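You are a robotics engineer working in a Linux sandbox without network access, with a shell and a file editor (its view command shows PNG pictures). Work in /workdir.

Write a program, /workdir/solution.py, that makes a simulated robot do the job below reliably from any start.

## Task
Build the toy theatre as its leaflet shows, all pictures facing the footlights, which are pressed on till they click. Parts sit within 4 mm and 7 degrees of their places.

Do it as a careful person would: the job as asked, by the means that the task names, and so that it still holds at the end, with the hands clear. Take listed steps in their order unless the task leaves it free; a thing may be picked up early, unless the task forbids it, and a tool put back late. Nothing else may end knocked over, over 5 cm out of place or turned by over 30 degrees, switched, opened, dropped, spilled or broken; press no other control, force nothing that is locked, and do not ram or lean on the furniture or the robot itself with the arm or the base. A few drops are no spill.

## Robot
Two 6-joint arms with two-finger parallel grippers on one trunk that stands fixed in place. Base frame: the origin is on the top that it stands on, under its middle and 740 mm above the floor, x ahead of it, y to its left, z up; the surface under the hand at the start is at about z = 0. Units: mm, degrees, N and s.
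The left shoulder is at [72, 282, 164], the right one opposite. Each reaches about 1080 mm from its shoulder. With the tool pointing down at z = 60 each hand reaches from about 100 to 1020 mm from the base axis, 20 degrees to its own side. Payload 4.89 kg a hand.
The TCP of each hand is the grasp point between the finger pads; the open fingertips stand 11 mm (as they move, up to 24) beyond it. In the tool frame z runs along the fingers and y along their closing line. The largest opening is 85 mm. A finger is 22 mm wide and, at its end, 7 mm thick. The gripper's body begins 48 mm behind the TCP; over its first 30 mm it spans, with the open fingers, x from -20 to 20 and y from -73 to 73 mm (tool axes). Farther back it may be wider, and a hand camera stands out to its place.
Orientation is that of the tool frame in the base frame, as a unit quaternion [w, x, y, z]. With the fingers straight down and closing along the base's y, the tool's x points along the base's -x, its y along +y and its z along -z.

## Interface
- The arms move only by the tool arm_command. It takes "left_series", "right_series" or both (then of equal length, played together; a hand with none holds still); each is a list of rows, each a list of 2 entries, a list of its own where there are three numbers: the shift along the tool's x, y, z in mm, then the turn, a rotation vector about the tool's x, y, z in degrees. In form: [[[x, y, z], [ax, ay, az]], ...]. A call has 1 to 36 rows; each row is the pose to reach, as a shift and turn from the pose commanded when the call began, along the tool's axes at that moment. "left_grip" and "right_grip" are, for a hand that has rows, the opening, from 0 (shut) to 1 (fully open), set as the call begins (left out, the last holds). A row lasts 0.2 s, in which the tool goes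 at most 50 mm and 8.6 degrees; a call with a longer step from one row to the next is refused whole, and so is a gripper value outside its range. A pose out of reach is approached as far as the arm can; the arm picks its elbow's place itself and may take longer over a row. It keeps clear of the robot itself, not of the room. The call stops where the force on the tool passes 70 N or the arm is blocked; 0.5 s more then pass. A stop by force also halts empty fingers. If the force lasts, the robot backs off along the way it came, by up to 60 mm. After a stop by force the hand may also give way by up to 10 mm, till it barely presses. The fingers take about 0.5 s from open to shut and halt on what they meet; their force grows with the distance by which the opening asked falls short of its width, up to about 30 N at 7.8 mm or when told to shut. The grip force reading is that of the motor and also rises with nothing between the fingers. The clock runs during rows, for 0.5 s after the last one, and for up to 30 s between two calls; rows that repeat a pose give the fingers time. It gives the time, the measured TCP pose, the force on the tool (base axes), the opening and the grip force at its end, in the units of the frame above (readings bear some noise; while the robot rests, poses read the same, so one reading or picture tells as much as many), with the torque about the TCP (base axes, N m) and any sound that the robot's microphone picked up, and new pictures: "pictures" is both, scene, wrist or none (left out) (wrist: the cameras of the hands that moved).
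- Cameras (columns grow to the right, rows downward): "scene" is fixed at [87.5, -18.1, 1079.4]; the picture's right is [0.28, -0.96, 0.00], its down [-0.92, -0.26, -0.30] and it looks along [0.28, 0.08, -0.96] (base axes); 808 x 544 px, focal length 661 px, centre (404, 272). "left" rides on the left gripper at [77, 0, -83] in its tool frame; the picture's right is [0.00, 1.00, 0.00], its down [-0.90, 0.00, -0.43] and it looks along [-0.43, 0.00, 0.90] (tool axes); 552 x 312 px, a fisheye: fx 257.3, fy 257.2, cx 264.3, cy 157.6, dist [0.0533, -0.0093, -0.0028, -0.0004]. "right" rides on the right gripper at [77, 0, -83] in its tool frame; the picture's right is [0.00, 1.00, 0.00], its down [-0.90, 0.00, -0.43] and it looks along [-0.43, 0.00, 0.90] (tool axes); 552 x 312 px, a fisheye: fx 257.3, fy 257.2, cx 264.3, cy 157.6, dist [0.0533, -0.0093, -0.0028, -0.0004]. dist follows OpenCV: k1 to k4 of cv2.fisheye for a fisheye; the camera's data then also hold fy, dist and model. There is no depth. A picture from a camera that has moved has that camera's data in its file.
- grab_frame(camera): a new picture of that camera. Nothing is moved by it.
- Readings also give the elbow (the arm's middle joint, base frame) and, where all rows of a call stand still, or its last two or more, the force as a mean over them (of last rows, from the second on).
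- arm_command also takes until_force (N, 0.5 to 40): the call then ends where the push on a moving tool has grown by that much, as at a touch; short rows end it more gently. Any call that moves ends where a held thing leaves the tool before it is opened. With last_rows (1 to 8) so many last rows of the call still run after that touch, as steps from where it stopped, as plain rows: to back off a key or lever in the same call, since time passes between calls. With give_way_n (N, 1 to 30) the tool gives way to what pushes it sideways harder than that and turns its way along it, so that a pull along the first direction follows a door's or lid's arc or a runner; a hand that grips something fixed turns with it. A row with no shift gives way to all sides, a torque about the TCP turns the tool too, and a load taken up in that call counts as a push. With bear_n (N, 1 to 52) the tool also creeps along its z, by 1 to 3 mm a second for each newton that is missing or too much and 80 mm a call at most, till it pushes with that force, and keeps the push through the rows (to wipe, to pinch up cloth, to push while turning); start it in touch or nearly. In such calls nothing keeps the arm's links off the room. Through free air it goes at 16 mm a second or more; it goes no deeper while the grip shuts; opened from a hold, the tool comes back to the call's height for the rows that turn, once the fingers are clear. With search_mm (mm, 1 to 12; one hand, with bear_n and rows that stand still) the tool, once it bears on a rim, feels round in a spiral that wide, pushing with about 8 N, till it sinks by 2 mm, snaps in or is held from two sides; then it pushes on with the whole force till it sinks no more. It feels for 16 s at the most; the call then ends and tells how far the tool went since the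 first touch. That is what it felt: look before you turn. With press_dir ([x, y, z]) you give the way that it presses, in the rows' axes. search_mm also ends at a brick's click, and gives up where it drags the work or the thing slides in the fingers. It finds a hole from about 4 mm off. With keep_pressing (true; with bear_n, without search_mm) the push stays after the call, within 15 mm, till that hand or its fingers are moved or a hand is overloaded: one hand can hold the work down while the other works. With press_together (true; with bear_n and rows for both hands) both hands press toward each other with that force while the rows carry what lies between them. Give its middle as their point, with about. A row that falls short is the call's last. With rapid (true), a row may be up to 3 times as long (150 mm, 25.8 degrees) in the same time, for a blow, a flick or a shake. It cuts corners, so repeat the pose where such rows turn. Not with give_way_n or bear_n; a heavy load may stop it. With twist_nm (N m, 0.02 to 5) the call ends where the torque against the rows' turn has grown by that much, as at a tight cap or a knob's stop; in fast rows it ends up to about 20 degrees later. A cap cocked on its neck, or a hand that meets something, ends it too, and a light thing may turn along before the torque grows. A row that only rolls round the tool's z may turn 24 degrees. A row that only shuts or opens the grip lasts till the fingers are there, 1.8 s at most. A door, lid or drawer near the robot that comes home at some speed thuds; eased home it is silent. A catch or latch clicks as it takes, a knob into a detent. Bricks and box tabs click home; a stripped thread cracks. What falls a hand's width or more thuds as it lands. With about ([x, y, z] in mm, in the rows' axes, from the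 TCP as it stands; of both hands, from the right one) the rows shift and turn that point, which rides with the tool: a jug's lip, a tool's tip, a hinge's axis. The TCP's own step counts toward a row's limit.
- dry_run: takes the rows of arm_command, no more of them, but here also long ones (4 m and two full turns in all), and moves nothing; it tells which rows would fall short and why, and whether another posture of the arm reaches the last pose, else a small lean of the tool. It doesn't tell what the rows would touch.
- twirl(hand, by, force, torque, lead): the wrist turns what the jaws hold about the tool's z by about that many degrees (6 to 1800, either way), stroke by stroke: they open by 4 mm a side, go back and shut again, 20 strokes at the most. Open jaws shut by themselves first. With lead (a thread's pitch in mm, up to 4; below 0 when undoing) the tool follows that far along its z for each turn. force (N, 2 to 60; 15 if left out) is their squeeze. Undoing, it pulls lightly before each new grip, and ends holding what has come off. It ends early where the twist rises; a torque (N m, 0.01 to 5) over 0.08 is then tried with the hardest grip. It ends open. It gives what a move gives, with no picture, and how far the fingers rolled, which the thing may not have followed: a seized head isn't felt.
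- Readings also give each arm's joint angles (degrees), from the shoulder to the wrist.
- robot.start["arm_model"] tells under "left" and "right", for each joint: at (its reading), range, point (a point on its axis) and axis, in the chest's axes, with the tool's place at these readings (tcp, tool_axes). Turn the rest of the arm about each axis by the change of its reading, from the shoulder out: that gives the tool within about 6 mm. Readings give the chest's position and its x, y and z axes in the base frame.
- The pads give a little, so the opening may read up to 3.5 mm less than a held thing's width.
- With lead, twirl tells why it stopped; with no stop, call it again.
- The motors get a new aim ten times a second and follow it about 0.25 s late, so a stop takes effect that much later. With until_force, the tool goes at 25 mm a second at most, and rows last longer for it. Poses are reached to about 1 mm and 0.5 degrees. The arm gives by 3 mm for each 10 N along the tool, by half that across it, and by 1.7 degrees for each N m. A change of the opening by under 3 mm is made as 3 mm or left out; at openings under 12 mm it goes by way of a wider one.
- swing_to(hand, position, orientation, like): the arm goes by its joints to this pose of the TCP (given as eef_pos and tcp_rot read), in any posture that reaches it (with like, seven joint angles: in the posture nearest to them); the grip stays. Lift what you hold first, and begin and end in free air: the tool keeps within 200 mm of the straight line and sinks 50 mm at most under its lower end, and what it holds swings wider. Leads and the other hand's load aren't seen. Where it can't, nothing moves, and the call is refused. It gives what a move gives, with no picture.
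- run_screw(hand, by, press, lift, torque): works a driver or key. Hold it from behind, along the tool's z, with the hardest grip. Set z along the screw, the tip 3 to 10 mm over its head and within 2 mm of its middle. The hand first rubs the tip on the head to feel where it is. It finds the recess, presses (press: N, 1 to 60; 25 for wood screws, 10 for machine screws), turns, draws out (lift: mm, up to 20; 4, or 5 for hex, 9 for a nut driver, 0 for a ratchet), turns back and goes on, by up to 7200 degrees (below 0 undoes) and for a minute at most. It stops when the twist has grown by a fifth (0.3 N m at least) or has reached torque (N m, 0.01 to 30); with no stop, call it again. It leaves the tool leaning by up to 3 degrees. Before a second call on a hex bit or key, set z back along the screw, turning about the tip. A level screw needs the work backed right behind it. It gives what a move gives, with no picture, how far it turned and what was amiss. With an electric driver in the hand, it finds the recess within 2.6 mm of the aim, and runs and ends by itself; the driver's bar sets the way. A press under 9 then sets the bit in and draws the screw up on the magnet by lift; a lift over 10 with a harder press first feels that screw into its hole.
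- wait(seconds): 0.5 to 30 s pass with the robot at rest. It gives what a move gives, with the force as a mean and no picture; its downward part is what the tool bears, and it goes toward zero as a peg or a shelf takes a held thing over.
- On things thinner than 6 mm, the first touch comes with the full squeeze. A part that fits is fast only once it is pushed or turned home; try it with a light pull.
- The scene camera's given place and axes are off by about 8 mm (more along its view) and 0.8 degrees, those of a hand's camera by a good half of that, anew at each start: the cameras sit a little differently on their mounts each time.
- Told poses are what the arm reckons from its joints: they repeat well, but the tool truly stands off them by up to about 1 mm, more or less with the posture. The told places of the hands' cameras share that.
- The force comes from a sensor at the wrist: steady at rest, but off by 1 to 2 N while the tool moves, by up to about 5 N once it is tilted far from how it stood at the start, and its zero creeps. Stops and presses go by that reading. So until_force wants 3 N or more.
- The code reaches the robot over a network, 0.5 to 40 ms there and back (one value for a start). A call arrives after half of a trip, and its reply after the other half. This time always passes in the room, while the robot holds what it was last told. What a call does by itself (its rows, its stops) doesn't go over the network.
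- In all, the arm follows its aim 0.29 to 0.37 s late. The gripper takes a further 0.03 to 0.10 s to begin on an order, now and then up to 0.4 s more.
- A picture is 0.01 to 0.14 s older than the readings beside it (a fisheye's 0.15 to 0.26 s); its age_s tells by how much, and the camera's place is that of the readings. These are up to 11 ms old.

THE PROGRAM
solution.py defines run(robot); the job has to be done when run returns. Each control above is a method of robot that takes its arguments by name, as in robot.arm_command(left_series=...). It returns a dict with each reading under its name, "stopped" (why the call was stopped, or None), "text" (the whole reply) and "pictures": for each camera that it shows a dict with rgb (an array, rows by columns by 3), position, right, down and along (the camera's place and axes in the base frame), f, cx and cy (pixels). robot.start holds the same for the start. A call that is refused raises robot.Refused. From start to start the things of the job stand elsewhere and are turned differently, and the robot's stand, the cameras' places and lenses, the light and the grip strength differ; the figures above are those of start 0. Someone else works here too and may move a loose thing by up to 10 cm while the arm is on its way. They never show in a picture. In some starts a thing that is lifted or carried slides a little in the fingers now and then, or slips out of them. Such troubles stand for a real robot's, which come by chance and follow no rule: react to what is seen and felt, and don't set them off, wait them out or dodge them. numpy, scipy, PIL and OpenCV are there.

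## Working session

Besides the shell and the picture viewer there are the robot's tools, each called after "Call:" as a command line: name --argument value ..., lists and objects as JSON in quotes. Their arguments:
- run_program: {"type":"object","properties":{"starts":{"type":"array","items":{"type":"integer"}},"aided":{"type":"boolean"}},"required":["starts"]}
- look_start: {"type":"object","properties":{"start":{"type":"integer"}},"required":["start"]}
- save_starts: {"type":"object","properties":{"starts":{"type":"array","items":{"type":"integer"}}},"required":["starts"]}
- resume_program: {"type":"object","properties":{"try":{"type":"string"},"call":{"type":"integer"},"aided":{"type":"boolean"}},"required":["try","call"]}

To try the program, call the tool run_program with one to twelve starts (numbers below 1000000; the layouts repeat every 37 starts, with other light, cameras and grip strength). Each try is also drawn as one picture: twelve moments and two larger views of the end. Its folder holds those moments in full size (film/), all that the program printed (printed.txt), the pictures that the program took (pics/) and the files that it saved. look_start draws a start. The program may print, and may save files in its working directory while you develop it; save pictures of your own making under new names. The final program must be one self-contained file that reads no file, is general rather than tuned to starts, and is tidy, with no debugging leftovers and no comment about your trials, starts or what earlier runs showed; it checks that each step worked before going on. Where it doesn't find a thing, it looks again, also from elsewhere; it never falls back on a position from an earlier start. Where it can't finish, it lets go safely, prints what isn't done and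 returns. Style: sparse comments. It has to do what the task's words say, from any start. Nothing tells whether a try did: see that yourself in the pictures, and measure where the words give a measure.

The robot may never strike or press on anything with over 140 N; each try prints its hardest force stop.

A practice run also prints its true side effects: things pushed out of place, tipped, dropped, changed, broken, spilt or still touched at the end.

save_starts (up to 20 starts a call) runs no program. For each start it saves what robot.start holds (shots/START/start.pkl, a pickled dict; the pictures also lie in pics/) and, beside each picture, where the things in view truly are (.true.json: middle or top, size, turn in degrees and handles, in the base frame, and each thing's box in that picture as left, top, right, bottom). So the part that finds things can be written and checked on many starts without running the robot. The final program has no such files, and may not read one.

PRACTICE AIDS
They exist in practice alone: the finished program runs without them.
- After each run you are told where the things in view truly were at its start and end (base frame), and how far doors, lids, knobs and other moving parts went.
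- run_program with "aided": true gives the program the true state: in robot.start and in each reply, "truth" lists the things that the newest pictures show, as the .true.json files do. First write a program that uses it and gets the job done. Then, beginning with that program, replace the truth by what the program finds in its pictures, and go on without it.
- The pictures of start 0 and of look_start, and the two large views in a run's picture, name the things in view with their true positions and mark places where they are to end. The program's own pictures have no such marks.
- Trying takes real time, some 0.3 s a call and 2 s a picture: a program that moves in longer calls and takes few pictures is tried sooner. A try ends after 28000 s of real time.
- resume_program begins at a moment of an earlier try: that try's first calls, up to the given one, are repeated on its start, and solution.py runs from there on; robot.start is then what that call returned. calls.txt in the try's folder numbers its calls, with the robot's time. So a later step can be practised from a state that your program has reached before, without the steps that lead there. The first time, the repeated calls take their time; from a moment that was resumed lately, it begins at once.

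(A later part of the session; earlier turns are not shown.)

```bash
cd /workdir; ls; wc -l src/*.py; cat src/k_job.py
```

```text
__pycache__
dev
mont.py
pics
runs
shots
solution.py
src
start0
tmp
  145 src/a_geom.py
  201 src/b_arm.py
  136 src/c_fit.py
  103 src/d_kit.py
  187 src/e_room.py
   48 src/f_see.py
  204 src/g_find.py
  400 src/h_desk.py
   67 src/i_grasp.py
  338 src/k_job.py
 1829 total


# ---------------------------------------------------------------- the job

SPOTS = [("stage", (-8, 15, DECK)), ("panels", (0, -60, BLOCK)), ("panels", (70, -60, BLOCK)), ("panels", (60, 100, BOARD)),
         ("panels", (-20, 100, BOARD)), ("figures", (-65, 70, BOARD)), ("figures", (-65, -40, BOARD))]
PROBES = [(0, 0), (0, 0), (0, 2.5), (0, -2.5), (1.8, 0), (-1.8, 0), (0, 5), (0, -5)]
WIGGLE = [r * turn(Z, 60 * k)[:3, 0] for k, r in enumerate(np.r_[np.linspace(0.8, 2, 12), np.linspace(2, 0, 6)])]
KNOBS = (FOOTLIGHT, FINIAL)


class Step:
    """One part of the leaflet: its seat on the stage, how deep it goes in, and where beside that its rim can be felt."""

    def __init__(self, name, part, seat, depth, beside, opening):
        self.name, self.part, self.seat, self.depth, self.beside, self.opening = name, part, shift(seat), depth, beside, opening
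        self.slide = 10 if part in KNOBS else 30
        self.lift = self.slide + 23

    def load(self, G, held):
        """The part's boxes in the axes of the tool at G, with room for it to slide down in the fingers."""
        return [b for down in (0, self.slide) for b in moved(shift(-down * G[2, :3]) @ held, self.part.boxes)]


def leaflet_steps():
    flats = ["waves", "whale", "boat", "houses", "lighthouse", "hills", "clock tower", "fir tree", "sky"]
    top = SEAT + PILLAR_TOP
    return ([Step(f"footlight {i + 1}", FOOTLIGHT, (*p, DECK), STUD, (0, 5.5), 26) for i, p in enumerate(STUDS)]
            + [Step(name, FLATS[name], (*FLATS[name].slot, SEAT), DECK - SEAT, (3.5, 0), 14) for name in flats]
            + [Step(f"pillar {i + 1}", PILLAR, (*p, SEAT), DECK - SEAT, (5, 0), 32) for i, p in enumerate(SOCKETS)]
            + [Step("header", HEADER, (SOCKETS[0][0], 0, top), PEG_TOP - PILLAR_TOP, (0, 8), 16)]
            + [Step(f"finial {i + 1}", FINIAL, (*p, top + BEAM), PEG_TOP - PILLAR_TOP - BEAM, (0, 6), 26) for i, p in enumerate(SOCKETS)])


class Job:
    def __init__(self, robot):
        self.rig = Rig(robot)
        self.desk = Desk(self.rig)
        self.hands = (self.rig.left, self.rig.right)
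        self.todo = leaflet_steps()
        self.troubles = (Blocked, robot.Refused)
        self.near, self.lean, self.litter, self.missed = None, None, [], []

    def build(self):
        self.desk.survey()
        while self.todo:
            step = self.todo[0]
            if step.name == "pillar 1":
                self.hand_over(step, self.todo[1].seat)
            self.do(step)
            print(f"{self.todo.pop(0).name}: in place")
            self.put_cloths_back()

    def hand_over(self, step, socket):
        """If the right arm has no room at the left socket, it stands the pillar in the right one for the left hand."""
        desk, hand = self.desk, self.rig.right
        desk.park(self.rig.left)
        if not desk.fits(hand, desk.poses["stage"] @ step.seat @ down((0, 0, 104), 90), desk.gauge(hand, step.opening), 0, 12):
            relay = copy.copy(step)
            relay.seat = socket
            self.do(relay)

    def do(self, step):
        self.near = apply(self.desk.poses["figures" if step.part is HEADER else "panels"], (-100, 0, 0))
        cloths, failures = sorted(self.desk.cloths, key=lambda cloth: norm(cloth.p - self.near)), 0
        for _ in range(30):
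            hand = next((hand for hand in self.hands if hand.load), None)
            try:
                if hand is None:
                    self.fetch(step)
                elif self.lean is not None:
                    self.set_aside(hand, step.part, self.lean)
                else:
                    return self.insert(hand, step)
            except self.troubles as trouble:
                print(f"{step.name}: {trouble}")
                failures += 1
                if failures > 5:
                    raise
                if isinstance(trouble, Lost):
                    self.left_at(step.part, trouble.where)
                self.back_off()
                if isinstance(trouble, Missing) and step.part in KNOBS and cloths:
                    self.look_under(cloths.pop(0))
        raise Blocked("it will not stand upright")

    def look_under(self, cloth):
        self.put_cloths_back()
        self.near = cloth.p
        cloth.lay_aside([apply(self.desk.poses[base], spot) for base, spot in SPOTS if spot[2] == BOARD])

    def put_cloths_back(self):
        for cloth in self.desk.cloths:
            cloth.put_back()

    def left_at(self, part, p):
        """Note that a part has been set down or has fallen there."""
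        self.near = p
        self.litter.append(p)
        if part in KNOBS:
            self.desk.lead(part, 1.1, shift(*p[:2], floor_at(p, self.desk.supports())))

    def back_off(self):
        for hand in self.hands:
            if hand.T[2, 3] < 220:
                hand.aim = hand.T
                hand.line(shift(0, 0, 45) @ hand.aim, step=15, until_force=12)

    def fetch(self, step):
        self.lean = None
        if step.part is HEADER:
            self.fetch_header(step)
        elif step.part in KNOBS:
            self.fetch_knob(step)
        else:
            self.fetch_standing(step)

    def take(self, hand, step, name, G, held, widths):
        """Go down to the grasp G, shut the fingers and lift the part, which then has the pose `held` in the tool's axes."""
        opening = hand.width
        self.missed.append(G)
        hand.reach(shift(0, 0, hand.aim[2, 3] - G[2, 3]) @ G)
        if hand.line(G, step=5, until_force=8):
            raise Blocked("the fingers meet something on the way down")
        hand.reach(G)
        hand.grip(0)
        if not widths[0] < hand.width < widths[1]:
            hand.grip(opening)
            raise Blocked("the fingers do not close on it")
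        off = untwist(inv(G) @ hand.T) * (1, 0, 1, 0, 1, 0)
        hand.held, hand.load = inv(twist(off)) @ held, step.load(G, held)
        self.missed = []
        hand.line(shift(0, 0, step.lift) @ hand.aim, step=9)
        self.desk.remove(name)

    def blade_grasps(self, hand, step, name, spots):
        """Grasps at these spots (y, z, roll) of the part that have room where it is and at its seat.

        Each is the tool's pose in the part's axes before and after the fingers shut, which rights a rolled part."""
        desk = self.desk
        gaps = desk.gauge(hand, step.opening + 2, [name])
        options = itertools.product(spots, (0, 12, -12, 24, -24), (-90, 90) if hand is self.rig.left else (90, -90))
        for (y, z, roll), lean, yaw in sorted(options, key=lambda o: abs(o[0][0]) / 2 + 1.5 * abs(o[0][2]) + o[1] ** 2 / 14):
            before, after = (shift(0, y, z + abs(lean) / 5) @ turn(Y, a) @ down((0, 0, 0), yaw, lean) @ shift(0, 0, -24) for a in (roll, 0))
            ends = desk.poses[name] @ before, desk.poses["stage"] @ step.seat @ after
            if all(desk.fits(hand, G, gaps, 0, 3) for G in ends):
                loaded = desk.gauge(hand, step.opening, [name], load=step.load(after, inv(after)))
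                if all(desk.way_out(hand, G, step.lift, loaded) for G in ends):
                    yield before, after

    def fetch_standing(self, step):
        """Take a panel, figure or pillar from its rack, or from the stage."""
        desk, part = self.desk, step.part
        if step.name not in desk.poses:
            raise Blocked("it is no longer in its rack")
        base = desk.under[step.name]
        z, widths = (80, (15, 21)) if part is PILLAR else (part.grasp, (1.5, 5))
        along = (0, 22, -22, 40, -40) if base == "panels" else (0,)
        for hand in self.hands[::-1 if base == "figures" else 1]:
            desk.park(self.rig.other(hand))
            for G, _ in self.blade_grasps(hand, step, step.name, [(y, z, 0) for y in along]):
                target = inv(desk.poses[base]) @ desk.poses[step.name] @ G
                if desk.approach(hand, base, shift(0, 0, part.height - z + 20) @ target, target, grip=step.opening + 2):
                    return self.take(hand, step, step.name, desk.poses[step.name] @ G, inv(G), widths)
        raise Blocked("no hand can take it from its rack")

    def fetch_header(self, step):
        desk = self.desk
        T, name = desk.find(HEADER, self.near)
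        self.near, first = T[:3, 3], desk.hand_for(T[:3, 3])
        for hand in (first, self.rig.other(first)):
            desk.park(self.rig.other(hand))
            spots = [(y, 11 + abs(roll) / 4, roll) for roll in (0, 10, -10, 17, -17) for y in (0, 25, -25)]
            for G, after in self.blade_grasps(hand, step, name, spots):
                view = desk.look(hand, shift(0, 0, 55) @ T @ G, then=[T @ G], grip=step.opening + 2)
                if view:
                    T, share = refine([view], T, HEADER.rows, desk.solids(), (2, 2, 1), (4, 2.5, 2))
                    if share < 0.45:
                        raise Blocked("it is not where it was")
                    return self.take(hand, step, name, T @ G, inv(after), (2.5, 6.5))
        raise Blocked("no hand can take it where it lies")

    def knob_plans(self, step, T, name):
        """The grasps that have room: hand, place for the other hand, tool pose, opening and lean for setting the part down."""
        desk, solid = self.desk, step.part
        first = desk.hand_for(T[:3, 3])
        for grasps in (knob_grasps, rough_grasps):
            options = [option for option in grasps(solid, T) if all(norm(untwist(inv(G) @ option[1])) > 35 for G in self.missed)]
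            for hand in (first, self.rig.other(first)):
                other = self.rig.other(hand)
                for park in PARKS[other.name]:
                    gauge = functools.cache(lambda opening: desk.gauge(hand, opening + 2, [name], other=other.ik(park)))
                    plans = ((hand, park, G, opening, lean) for _, G, opening, lean in options
                             if desk.fits(hand, G, gauge(opening), 0.5, 6) and desk.way_out(hand, G, step.lift, gauge(opening))
                             and (lean is None or next(self.release_poses(hand, solid, inv(G) @ T, lean, [name]), None) is not None))
                    yield from itertools.islice(plans, 30)

    def release_poses(self, hand, part, held, lean, without=()):
        """Where the hand can set the part down with this lean, at open spots."""
        desk = self.desk
        gaps = desk.gauge(hand, OPEN + 6, without, load=[])
        for base, spot in SPOTS:
            p = apply(desk.poses[base], spot)
            if (distance(p + 12 * Z[None], desk.boxes([base, *without]))[0] < 35 or not desk.fits(hand, down(p + 26 * Z), gaps, 1, 20)
                    or any(norm((p - other)[:2]) < 60 for other in self.litter)):
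                continue
            goals = []
            for yaw in range(0, 360, 30):
                R = down((0, 0, 0), yaw, lean)
                P = skin(moved(R @ held, part.boxes), 500) if isinstance(part, Flat) else apply(R @ held, part.points)
                G = shift(p - np.r_[P.mean(0)[:2], P[:, 2].min()]) @ R
                if desk.fits(hand, G, gaps, 0.2, 10):
                    q = hand.ik(G)
                    goals.append((min(gaps(q)[1], 40) + 30 * math.sin(math.radians(q[4])) - abs(q[5]) / 20, G))
            yield from (G for _, G in sorted(goals, key=lambda goal: -goal[0])[:3])

    def fetch_knob(self, step):
        """Take a footlight or finial; if it cannot be fitted with that grasp, `lean` tells how to set it down better."""
        desk, solid = self.desk, step.part
        T, name = desk.find(solid, self.near)
        self.near, self.litter = T[:3, 3], [p for p in self.litter if norm((p - T[:3, 3])[:2]) > 60]
        for hand, park, G, opening, self.lean in self.knob_plans(step, T, name):
            desk.park(self.rig.other(hand), park)
            view = desk.look(hand, shift(0, 0, 30) @ G, then=[G], grip=opening)
            if view:
                break
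        else:
            self.missed = []
            raise Blocked("no hand can take it where it lies")
        seen_at, _ = refine([view], T, solid.rows, desk.solids(), (1, 1), (3, 2), lambda x, y: inv(T) @ shift(x, y, 0) @ T)
        if agreement([view], solid, seen_at, desk.solids()) < 0.3:
            raise Blocked("it is not where it was")
        self.take(hand, step, name, seen_at @ inv(T) @ G, inv(G) @ T, (12, opening - 3))
        if self.lean is None:
            hand.held[:3, :3] = (DOWN @ turn(Z, 90 if hand is self.rig.left else -90))[:3, :3]

    def set_aside(self, hand, part, lean):
        """Take the held part to an open spot, lower it till it touches, and let go."""
        for G in self.release_poses(hand, part, hand.held, lean):
            if self.desk.go(hand, shift(0, 0, 16) @ G, then=[G]):
                break
        hand.line(shift(0, 0, -hand.aim[2, 3]) @ hand.aim, step=2, until_force=3)
        T, hand.load = hand.T @ hand.held, []
        hand.grip(hand.width + 16)
        hand.line(shift(0, 0, 45) @ hand.aim, step=15)
        self.left_at(part, apply(T, (0, 0, part.height / 2)))

    def insert(self, hand, step):
        """Bring the held part home, feeling for its hole, and let go once it is seated."""
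        desk, snaps, knob = self.desk, self.rig.snaps, step.part in KNOBS
        depth, hover = step.depth, step.depth + step.slide + 5

        def at(z, x=0.0, y=0.0):
            return step.seat @ shift(x, y, z) @ inv(hand.held)

        def height():
            return (inv(desk.poses["stage"] @ step.seat) @ hand.T @ hand.held)[2, 3]

        def push(force):
            hand.line(shift(0, 0, -height() - 2 - force / 2) @ hand.aim, step=2, until_force=force)

        def bear(offsets, **options):
            hand.play([shift(p) @ hand.aim for p in offsets], press_dir=(-hand.aim[2, :3]).round(3).tolist(), **options)

        def seated():
            return self.rig.snaps > snaps if step.part is FOOTLIGHT else -4 < height() < 1.3

        for attempt, offset in enumerate([(0, 0)] * 3 if knob else PROBES):
            if attempt == 2 and not knob:
                desk.relocate(hand, "stage")
            if not desk.approach(hand, "stage", at(hover), at(0)):
                raise Blocked(f"the {hand.name} hand finds no clear way")
            start = hover - 2
            if attempt or not knob:
                # A touch on the rim tells how far the part has slid; a firm one also sets it straight in the fingers.
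                hand.reach(desk.poses["stage"] @ at(start, *step.beside))
                push(3 if knob else 16)
                hand.held, start = hand.held @ shift(0, 0, depth - height()), depth + 4
                hand.line(desk.poses["stage"] @ at(start, *step.beside))
            hand.reach(desk.poses["stage"] @ at(start, *offset))
            push(4)
            before = hover
            while depth - 4 < height() < before - 0.7 and not seated():
                before = height()
                bear(WIGGLE, bear_n=4)
                push(5)
            if height() > depth - 2 and not isinstance(step.part, Flat):
                bear(np.zeros((2, 3)), bear_n=8, search_mm=min(3 + attempt, 6))
            for force in (10, 28, 12) if step.part is FOOTLIGHT else (10,):
                if height() < depth - 1.5 and (force == 12 or not seated()):
                    push(force)
            if seated() or not self.withdraw(hand, step):
                break
            hand.line(shift(0, 0, hover - height()) @ hand.aim, step=6)
        else:
            self.lean = 0 if knob else None
            raise Blocked("it does not go home")
        hand.load = []
        hand.grip(step.opening)
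        T = desk.poses["stage"] @ step.seat
        hand.line(shift(0, 0, T[2, 3] + step.part.height + 45 - hand.aim[2, 3]) @ hand.aim, step=15, look=True)
        desk.put(step.name, T, step.part.boxes, "stage")
        if not desk.confirm(hand, step.name, step.part):
            desk.remove(step.name)
            if step.part in desk.leads:
                desk.lead(step.part, 1.1, T)
            raise Blocked("it does not show in its place")

    def withdraw(self, hand, step):
        """Draw the part out again. If the stage comes along, set it down and take a new hold; False if the part stays fast."""
        low = hand.aim
        for _ in range(2):
            hand.line(shift(0, 0, step.depth + 2) @ low, step=4)
            if hand.force[2] > hand.unloaded[2] - 2:
                return True
            hand.line(low, step=4)
            hand.grip(hand.width + 8)
            hand.grip(0)
        return False

    def finish(self):
        """Let go of what is still held, put back what was moved and take both hands away."""
        chores = [functools.partial(self.set_aside, hand, self.todo[0].part, 0) for hand in self.hands if hand.load]
        for chore in chores + [self.put_cloths_back] + [functools.partial(self.desk.park, hand) for hand in self.hands]:
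            try:
                chore()
            except self.troubles as trouble:
                print(f"Not done at the end: {trouble}.")


def run(robot):
    job = Job(robot)
    try:
        job.build()
        print("The theatre is built.")
    except job.troubles as trouble:
        print(f"Stopped: {trouble}. Not done: {', '.join(step.name for step in job.todo)}.")
    job.finish()
```

```bash
cd /workdir; cat src/h_desk.py
```

```text
# ---------------------------------------------------------------- the desk

LEAFLET = [box((0, -220, -3), (297, 220, 0), turn(Y, -55)), box((15, -215, 0), (180, 215, 20)), box((60, -215, 0), (180, 215, 80))]
LEAFLET_ROWS = edges(apply(turn(Y, -55), rectangle(148.5, 0, 148.5, 212, 0)), 5.0, sign=1)
BASES = {"stage": ("stage", DECK, (98, 112), STAGE_ROWS, STAGE_BOXES),
         **{name: ("board", BOARD, (140, 160), BOARD_ROWS, boxes) for name, boxes in RACK_BOXES.items()}}
OVERVIEWS = {"right": [((330, -170, 300), 25), ((470, -270, 330), 12)],
             "left": [((470, 430, 330), 15), ((360, 520, 300), 32), ((370, 330, 290), 40), ((330, 130, 300), 32), ((470, 130, 330), 20)]}
PARKS = {"left": [down((420, 380, 300)), down((380, 560, 330)), down((250, 740, 330), 60), down((-20, 800, 330), 90)],
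         "right": [down((400, -280, 300))]}


class Desk(Room):
    """The room as the hand cameras find it."""

    def __init__(self, rig):
        super().__init__(rig)
        self.poses, self.shapes, self.under = {}, {}, {}
        self.leads = {FOOTLIGHT: [], FINIAL: [], HEADER: []}
        self.cloths, self.count = [], itertools.count()

    def put(self, name, T, boxes=None, on=None):
        """Note where a thing is; what stands on it goes along."""
        for rider in [other for other, base in self.under.items() if base == name]:
            self.put(rider, T @ inv(self.poses[name]) @ self.poses[rider], on=name)
        self.shapes[name] = boxes or self.shapes[name]
        self.poses[name], self.things[name], self.under[name] = T, moved(T, self.shapes[name]), on

    def remove(self, name):
        for table in (self.things, self.poses, self.under):
            table.pop(name, None)
        for leads in self.leads.values():
            leads[:] = [lead for lead in leads if lead[2] != name]

    def supports(self):
        return self.things["stage"][:1] + self.things["panels"] + self.things["figures"]

    def solids(self, without=()):
        """The boxes that block a view, sunk a little so that they leave what lies on them in sight."""
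        return moved(shift(0, 0, -2.5), self.boxes([*without, "walls", *(name for name in self.things if name.startswith("loose"))]))

    def park(self, hand, goal=None):
        goal = PARKS[hand.name][0] if goal is None else goal
        if norm(hand.T[:3, 3] - goal[:3, 3]) > 10 and not self.go(hand, goal):
            raise Blocked(f"the {hand.name} hand finds no way aside")

    def look(self, hand, goal, **options):
        """The hand's view from there, or None if it has no way there."""
        return hand.view() if self.go(hand, goal, look=True, **options) else None

    def survey(self):
        """Find the stage, the racks and the leaflet, calibrate both cameras on the stage and note the loose parts."""
        hands = (self.rig.right, self.rig.left)
        for hand in hands:
            p = hand.T[:3, 3]
            hand.line(down((min(p[0], 480), p[1], 330)))
        views = []
        for yaw in (0, 20):
            for hand in hands:
                own = [self.look(hand, down(p, yaw, lean)) for p, lean in OVERVIEWS[hand.name]]
                own = [view for view in own if view]
                balance(own)
                views += own
                self.park(hand)
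            if self.lay_out(views):
                break
        else:
            raise Blocked("the stage and the racks are not found")
        self.travel = 150.0
        for hand in hands:
            self.calibrate(hand, [view for view in views if view.mount is hand.mount])
        for name in RACK_BOXES:
            self.put(name, settle(views, self.poses[name], BOARD_ROWS, self.solids([name]))[0])
        fits = [refine(views, self.poses["leaflet"] @ shift(0, y, 0), LEAFLET_ROWS, self.solids(["leaflet"]), (10, 10, 3), (10, 7, 4, 2.5))
                for y in range(-60, 61, 12)]
        self.put("leaflet", max(fits, key=lambda fit: fit[1])[0])
        self.notice(views)
        self.cloths = [Cloth(self, p) for p in self.heaps(views, 47)]

    def lay_out(self, views):
        yaws = range(-30, 31, 3)
        stage, score = match(shade_plan(views, "stage", DECK), (98, 112), (112, 126), yaws)
        boards = shade_plan(views, "board", BOARD)
        first, _ = match(boards, (140, 160), (156, 176), yaws)
        second, other = match(blank(boards, first, (140, 160)), (140, 160), (156, 176), yaws)
        paper = cv2.morphologyEx(shade_plan(views, "paper", 0), cv2.MORPH_CLOSE, np.ones((51, 51), np.uint8))
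        leaflet, third = match(paper, (30, 214), (44, 240), range(-12, 13, 2), ahead=14)
        if min(score, other, third) < 0.4:
            return False
        for name, T in zip(BASES, [stage] + sorted((first, second), key=lambda T: -T[1, 3])):
            self.put(name, settle(views, T, BASES[name][3])[0], BASES[name][4])
        for name, (part, rack, place) in STORED.items():
            self.put(name, self.poses[rack] @ shift(*place, BOARD), part.boxes, rack)
        self.put("leaflet", leaflet @ shift(-30, 0, 0), LEAFLET)
        back, right = self.poses["leaflet"][0, 3] + 172, self.poses["figures"][1, 3] - 325
        self.things["walls"] = [box((back, -1200, 0), (back + 300, 1200, 1200)), box((-900, right - 300, 0), (back, right, 1200))]
        return True

    def calibrate(self, hand, views):
        side = math.copysign(1, hand.base[1])
        for _ in range(3):
            middle, close = apply(self.poses["stage"], (0, 0, DECK)), []
            for azimuth, elevation, reach in ((90, 64, 180), (0, 70, 220), (-90, 64, 170), (-170, 70, 190)):
                goals = [looking_at(middle, side * azimuth * k, elevation + up, reach + 4 * up) for k in (1, 0.7) for up in (0, 10)]
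                close += itertools.islice(filter(None, (self.look(hand, goal) for goal in goals)), 1)
            for x, y in itertools.product((0, 8, -8), repeat=2):
                mount, stage, share = calibrate(views + close, shift(x, y, 0) @ self.poses["stage"], self.solids(["stage"]))
                if share > 0.8:
                    hand.mount[:] = mount
                    self.put("stage", stage)
                    return self.park(hand)
            self.relocate(hand, "stage")
            views = []
        raise Blocked(f"the {hand.name} camera does not make out the stage")

    def marks(self, view, base):
        """The edges that the view shows of the stage or a rack and of the parts on it, in its axes."""
        T, groups = self.poses[base], [(base, BASES[base][3])]
        groups += [(base, rows) for name, rows in RACK_HOLES.items() if STORED[name][1] == base != self.under.get(name)]
        groups += [(name, carried(inv(T) @ self.poses[name], part.rows(view, self.poses[name])))
                   for name, part in PARTS.items() if self.under.get(name) == base and not (base == "stage" and name in FLATS)]
        return np.vstack([rows[seen(view, apply(T, rows[:, :3]), self.solids([name]))] for name, rows in groups])

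    def refit(self, view, name):
        """Fit the stage or a rack to the view; returns how well that bears out."""
        rows = self.marks(view, name)
        T, _ = refine([view], self.poses[name], rows, reaches=(5, 3, 2, 2))
        self.put(name, T)
        return bears_out(view, T, rows)

    def approach(self, hand, name, hover, target, **options):
        """Come down to `hover` over the stage or a rack, checking its place from above first. Poses are in its axes."""
        top = max(skin(self.things[thing], 500)[:, 2].max() for thing in self.under if name in (thing, self.under[thing]))
        rise = max(0, top + 8 - apply(hover, skin(hand.load + gripper_boxes(hand.width), 500))[:, 2].min())
        for least in (0.5, 0.25, 0.25, 0.25):
            T, placed = self.poses[name], True
            if norm(untwist(inv(T @ hover) @ hand.T)) > 12:
                goals = [shift(x, 0, k * rise) @ T @ hover for x, k in ((40, 1), (0, 1), (0, 0.6), (0, 0))[name != "stage":]]
                if not any(self.go(hand, goal, then=[T @ target], floor=goal[2, 3], look=True, **options) for goal in goals):
                    return False
                placed = self.refit(hand.view(), name) > least
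                if placed:
                    hand.line(shift(0, 0, hand.aim[2, 3] - hover[2, 3]) @ self.poses[name] @ hover, step=20)
            if placed:
                if hand.line(self.poses[name] @ hover, step=5, until_force=10, look=True):
                    raise Blocked("the hand meets something on its way")
                if self.refit(hand.view(), name) > least:
                    return True
            self.relocate(hand, name)
        raise Blocked(f"the place of the {name} stays unclear")

    def confirm(self, hand, name, part):
        """Whether the part just fitted shows in its place, in the hand's view or else from another side."""
        self.refit(hand.view(), "stage")
        T, solids = self.poses[name], self.solids([name])
        others = self.close_views(apply(T, (0, 0, 0.8 * part.height)), (0, 45, -45, 90, -90, 180), ((55, 200), (70, 260)), [name])
        return any(refine([view], T, part.rows, solids, (1, 1, 0.5, 1, 1, 0.5), (4, 2.5, 2), any_way)[1] > (0.4 if name in FLATS else 0.6)
                   for view in itertools.chain([hand.view()], itertools.islice(others, 3)))

    def relocate(self, hand, name):
        """Find the stage or a rack anew near its last place."""
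        shade, z, half, _, _ = BASES[name]
        old, views = self.poses[name], []
        hand.line(shift(0, 0, max(0, 270 - hand.aim[2, 3])) @ hand.aim)
        for azimuth in (0, 40, -40, 90, -90):
            view = self.look(hand, looking_at(old[:3, 3], azimuth, 78, 400))
            if view:
                views.append(view)
                plan = shade_plan(views, shade, z)
                for other in set(RACK_BOXES) - {name}:
                    plan = blank(plan, self.poses[other], (140, 160))
                for guess in (match(plan, half, np.add(half, 15), yaw_of(old) + np.arange(-45, 46, 3))[0], old):
                    self.put(name, guess)
                    self.put(name, settle([view], guess, self.marks(view, name))[0])
                    if self.refit(view, name) > 0.5:
                        return
                self.put(name, old)
        raise Blocked(f"the {name} cannot be found again")

    def notice(self, views, solids=(FOOTLIGHT, FINIAL, HEADER)):
        """Note where these views suggest loose parts."""
        floor = floor_at(PLAN, self.supports())
        known = self.solids(BASES) + self.things["walls"] + self.things["stage"][1:]
        P = np.dstack([PLAN, floor + 6]).reshape(-1, 3)
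        free = np.minimum(distance(P, known), distance(P, self.things["leaflet"]) - 6).reshape(floor.shape)
        for solid in solids:
            if solid is HEADER:
                if "header" in self.things:
                    continue
                plan = blank(shade_plan(views, "red", 15, self.solids(BASES)), self.poses["stage"], (106, 120))
                T, score = match(np.where(free > 6, plan, np.float32(-1)), (12, 110), (28, 126), range(0, 180, 4))
                found = [(score + 0.1, T)] if score > 0.1 else []
            else:
                plan = knob_plan(views, solid, floor + solid.height / 2 + 1, self.solids()) * (free > 8)
                found = [(plan[k], shift(*PLAN[k], floor[k])) for k in peaks(plan, 0.12)]
            for score, T in found:
                self.lead(solid, score, T)

    def heaps(self, views, radius):
        """Middles of the creased patches that are at least this broad."""
        P = np.dstack([PLAN, 30 + 0 * PLAN[..., 0]])
        free = distance(P.reshape(-1, 3), self.solids() + self.things["walls"]).reshape(P.shape[:2]) > 12
        depth = CELL * ndimage.distance_transform_edt(ndimage.gaussian_filter(free * crease_plan(views, self.solids()), 8) > 0.5)
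        labels, count = ndimage.label(depth > 30)
        return [P[labels == k].mean(0) for k in range(1, count + 1) if depth[labels == k].max() > radius]

    def lead(self, solid, score, T):
        """Keep a place where a part may be, unless a close look there has shown none. Returns its name."""
        same = [lead for lead in self.leads[solid] if norm((lead[1] - T)[:2, 3]) < 14]
        if same and (same[0][0] < 0 or same[0][0] > score) and score < 1:
            return same[0][2]
        for lead in same:
            self.remove(lead[2])
        name = f"loose {solid.name} {next(self.count)}"
        self.leads[solid].append((score, T, name))
        if score > 0.33:
            self.put(name, T, solid.boxes)
        return name

    def find(self, solid, near):
        """Pose and name of a loose part; the desk is searched outward from `near` if need be."""
        sweep, doubtful = self.sweep(near), 6
        while True:
            score, T, name = max(self.leads[solid], key=lambda lead: lead[0], default=(0, None, None))
            if score < 0.33:
                view = next(sweep, None)
                if view:
                    self.notice([view], [solid])
                    continue
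                if score <= 0 or not doubtful:
                    self.leads[solid].clear()
                    raise Missing(f"no loose {solid.name} is in sight")
                doubtful -= 1
            found, views = self.inspect_header(T) if solid is HEADER else self.inspect_knob(solid, T)
            self.remove(name)
            if found is not None:
                return found, self.lead(solid, 1.0, found)
            self.leads[solid].append((-1.0, T, name))
            if views and score > 0.5:
                self.notice(views, [solid])

    def hand_for(self, p):
        """The hand on that side, with the other one parked."""
        hand = self.rig.left if p[1] > self.poses["stage"][1, 3] - 110 else self.rig.right
        self.park(self.rig.other(hand))
        return hand

    def sweep(self, near):
        """Views of the whole desk, first from above and then aslant, the nearest to a point first."""
        back, middle = self.poses["leaflet"][0, 3], self.poses["stage"][1, 3]
        spots = [np.array([x, middle + y, 0]) for x in np.linspace(150, back + 70, 3) for y in range(-450, 451, 225)]
        spots = [np.r_[near[:2], 0]] + sorted(spots, key=lambda p: norm(p[:2] - near[:2]) + 300 * (abs(p[1] - near[1]) > 340))
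        for elevations, azimuths in (((75, 60), (0, -45, 45, -90, 90, 180)), ((45, 58), (-90, 90, 180, -135, 135, 45, -45))):
            for p in spots:
                hand = self.hand_for(p)
                gaps = self.gauge(hand)
                goals = [looking_at(p, azimuth, elevation, 310) for elevation in elevations for azimuth in azimuths]
                views = (self.look(hand, goal) for goal in goals if self.fits(hand, goal, gaps))
                yield from itertools.islice(filter(None, views), 1)

    def close_views(self, p, azimuths, ranges, without=()):
        """Views of a point, each from a new side."""
        hand, taken = self.hand_for(p), []
        gaps, solids = self.gauge(hand), self.solids(without)
        for elevation, reach in ranges:
            for azimuth in azimuths:
                goal = looking_at(p, azimuth, elevation, reach)
                if (all(abs(wrap(azimuth - other)) > 44 for other in taken) and self.fits(hand, goal, gaps)
                        and not hidden((goal @ CAMERA)[:3, 3], p + 3 * Z[None], solids)[0]):
                    view = self.look(hand, goal)
                    if view:
                        taken.append(azimuth)
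                        yield view

    def inspect_knob(self, solid, guess):
        """The pose of a footlight or finial that lies there in plain sight, or None, and the views taken."""
        p, half = guess[:3, 3].copy(), shift(0, 0, solid.height / 2)
        p[2] = floor_at(p, self.supports()) + solid.height / 2
        views = []
        for view in self.close_views(p, (0, -90, 90, 180, -45, 45, -135, 135), ((55, 160), (65, 190), (42, 190), (45, 240), (70, 260))):
            views.append(view)
            if len(views) > 1:
                T, fit, lead = fit_knob(views, solid, p, self.supports(), self.solids())
                cover, spill = coverage(views, solid, T, self.solids())
                if cover.max() < 0.2 or spill.mean() > 0.32:
                    return None, views
                if (fit > 0.7 and lead > 0.2) or len(views) == 4:
                    break
                p[:2] = (T @ half)[:2, 3]
        if len(views) > 1 and fit > 0.42 and cover.mean() > 0.6:
            tilt = angle(T[:3, 2], Z)
            rest = min((0, 88 if solid is FINIAL else 90, 180), key=lambda a: abs(a - tilt))
            if abs(rest - tilt) < 12:
                T = shift((T @ half)[:3, 3]) @ turn(Z, math.degrees(math.atan2(T[1, 2], T[0, 2]))) @ turn(Y, rest) @ inv(half)
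            return T, views
        return None, views

    def inspect_header(self, guess):
        """The header's pose with its painted side at -x, or None, and the views taken."""
        azimuths = yaw_of(guess) + np.array([0, 180, 45, -135, -45, 135, 90, -90])
        views = []
        for view in self.close_views(guess[:3, 3] + 20 * Z, azimuths, ((58, 200), (70, 240), (45, 260))):
            views.append(view)
            if len(views) > 1:
                T, share = self.fit_header(views, guess)
                side = painted_side(views, T, self.solids())
                ends = apply(T, [(x, y, BEAM) for x in (-7, 7) for y in (-106, -88, 88, 106)])
                red = np.concatenate([SHADES["red"](*v.colours(ends))[seen(v, ends, self.solids())] for v in views])
                if share > 0.6 and abs(side) > 0.3 and red.sum() > 0.6 * len(red):
                    return T @ turn(Z, 0 if side > 0 else 180), views
                if len(views) == 4 or share < 0.3:
                    break
        return None, views

    def fit_header(self, views, guess):
        best, solids = (guess, 0.0), self.solids()
        rest = (lambda T: T) if guess[2, 3] > 100 else (lambda T: laid(T, self.supports()))
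        for offset in ((0, 0, 0), (0, 10, 0), (0, -10, 0), (0, 0, 5), (0, 0, -5), (7, 0, 0), (-7, 0, 0), (0, 20, 0), (0, -20, 0),
                       *itertools.product((-7, 7), (0,), (-4, 4))):
            T = guess @ flat(*offset)
            for reaches in ((10, 7, 4), (4, 2.5)):
                T, _ = refine(views, rest(T), HEADER.rows, solids, (6, 6, 3), reaches)
            best = max(best, refine(views, rest(T), HEADER.rows, solids, (2, 2, 1, 1, 1, 1), (3, 2, 2), any_way), key=lambda fit: fit[1])
            if best[1] > 0.8:
                break
        return best


class Cloth:
    """A crumpled cloth on the desk, which may hide a part."""

    def __init__(self, desk, p):
        self.desk, self.p, self.home = desk, p, None

    def look(self):
        views = []
        for view in itertools.islice(self.desk.close_views(self.p, (0, -45, 45, -90, 90), ((76, 300), (66, 280))), 3):
            views.append(view)
            for p in sorted(self.desk.heaps(views, 40), key=lambda p: norm(p - self.p)):
                if norm(p - self.p) < 130:
                    self.p = p
                    return
        raise Blocked("the cloth is not where it was")

    def move(self, goal, within):
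        """Pinch it up and let it down at the goal, till it is seen to lie there."""
        desk = self.desk
        desk.remove("cloth")
        for aside in (0, 0, 20, -20, 0, 30):
            self.look()
            if self.home is None:
                self.home = self.p
            if norm((goal - self.p)[:2]) < within:
                return
            hand = desk.hand_for(self.p)
            G, H = (down((p[0], p[1] + aside, floor_at(p, desk.supports()) + up)) for p, up in ((self.p, 36), (goal, 45)))
            way = [shift(0, 0, 380) @ G, shift(0, 0, 380) @ H, H]
            if desk.go(hand, shift(0, 0, 90) @ G, then=[G] + way, grip=50):
                hand.line(G, step=8, until_force=6)
                hand.grip(0)
                if 0.8 < hand.width < 12:
                    any(hand.line(T, step=15) for T in way)
                    self.p = np.r_[hand.T[:2, 3], self.p[2]]
                hand.grip(60)
                hand.line(shift(0, 0, 90) @ hand.aim, step=15)
        raise Blocked("the cloth does not come to lie in its place")

    def lay_aside(self, spots):
        """Move it to the most open of these spots on its side of the desk."""
        things = self.desk.boxes(RACK_BOXES)
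        self.move(max(spots, key=lambda p: min(distance(p[None], things)[0], 90) - abs(norm(p - self.p) - 280) / 5), 70)
        self.desk.put("cloth", shift(self.p), [box((-80, -80, -30), (80, 80, 40))])

    def put_back(self):
        if self.home is not None:
            self.move(self.home, 25)
            self.home = None


def laid(T, supports):
    """The header's pose when it rests there on what lies under it."""
    T = flat(*T[:2, 3], yaw_of(T))
    s = np.linspace(-110, 110, 111)
    floor = np.max([floor_at(apply(T, np.column_stack([x + 0 * s, s, 0 * s])), supports) for x in (-3, 3)], 0)
    z, slope = min(((floor - k * s).max() + abs(k), k) for k in np.linspace(-0.25, 0.25, 251))
    return T @ shift(0, 0, z) @ turn(X, math.degrees(math.atan(slope)))


def painted_side(views, T, blockers):
    """Toward 1 if the crest's painted face is at -x of this pose, toward -1 if it is at +x."""
    votes = []
    for view in views:
        eye = unit(apply(inv(T), view.T[:3, 3]))
        P = apply(T, [(math.copysign(2, eye[0]), y, z) for y in range(-42, 43, 4) for z in (23, 26, 29)])
        P = P[seen(view, P, blockers)]
        if abs(eye[0]) > 0.25 and len(P) > 20:
            votes.append(-math.copysign(1, eye[0]) * np.clip((np.median(view.colours(P)[0]) - 0.55) / 0.2, -1, 1))
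    return float(np.mean(votes)) if votes else 0.0
```

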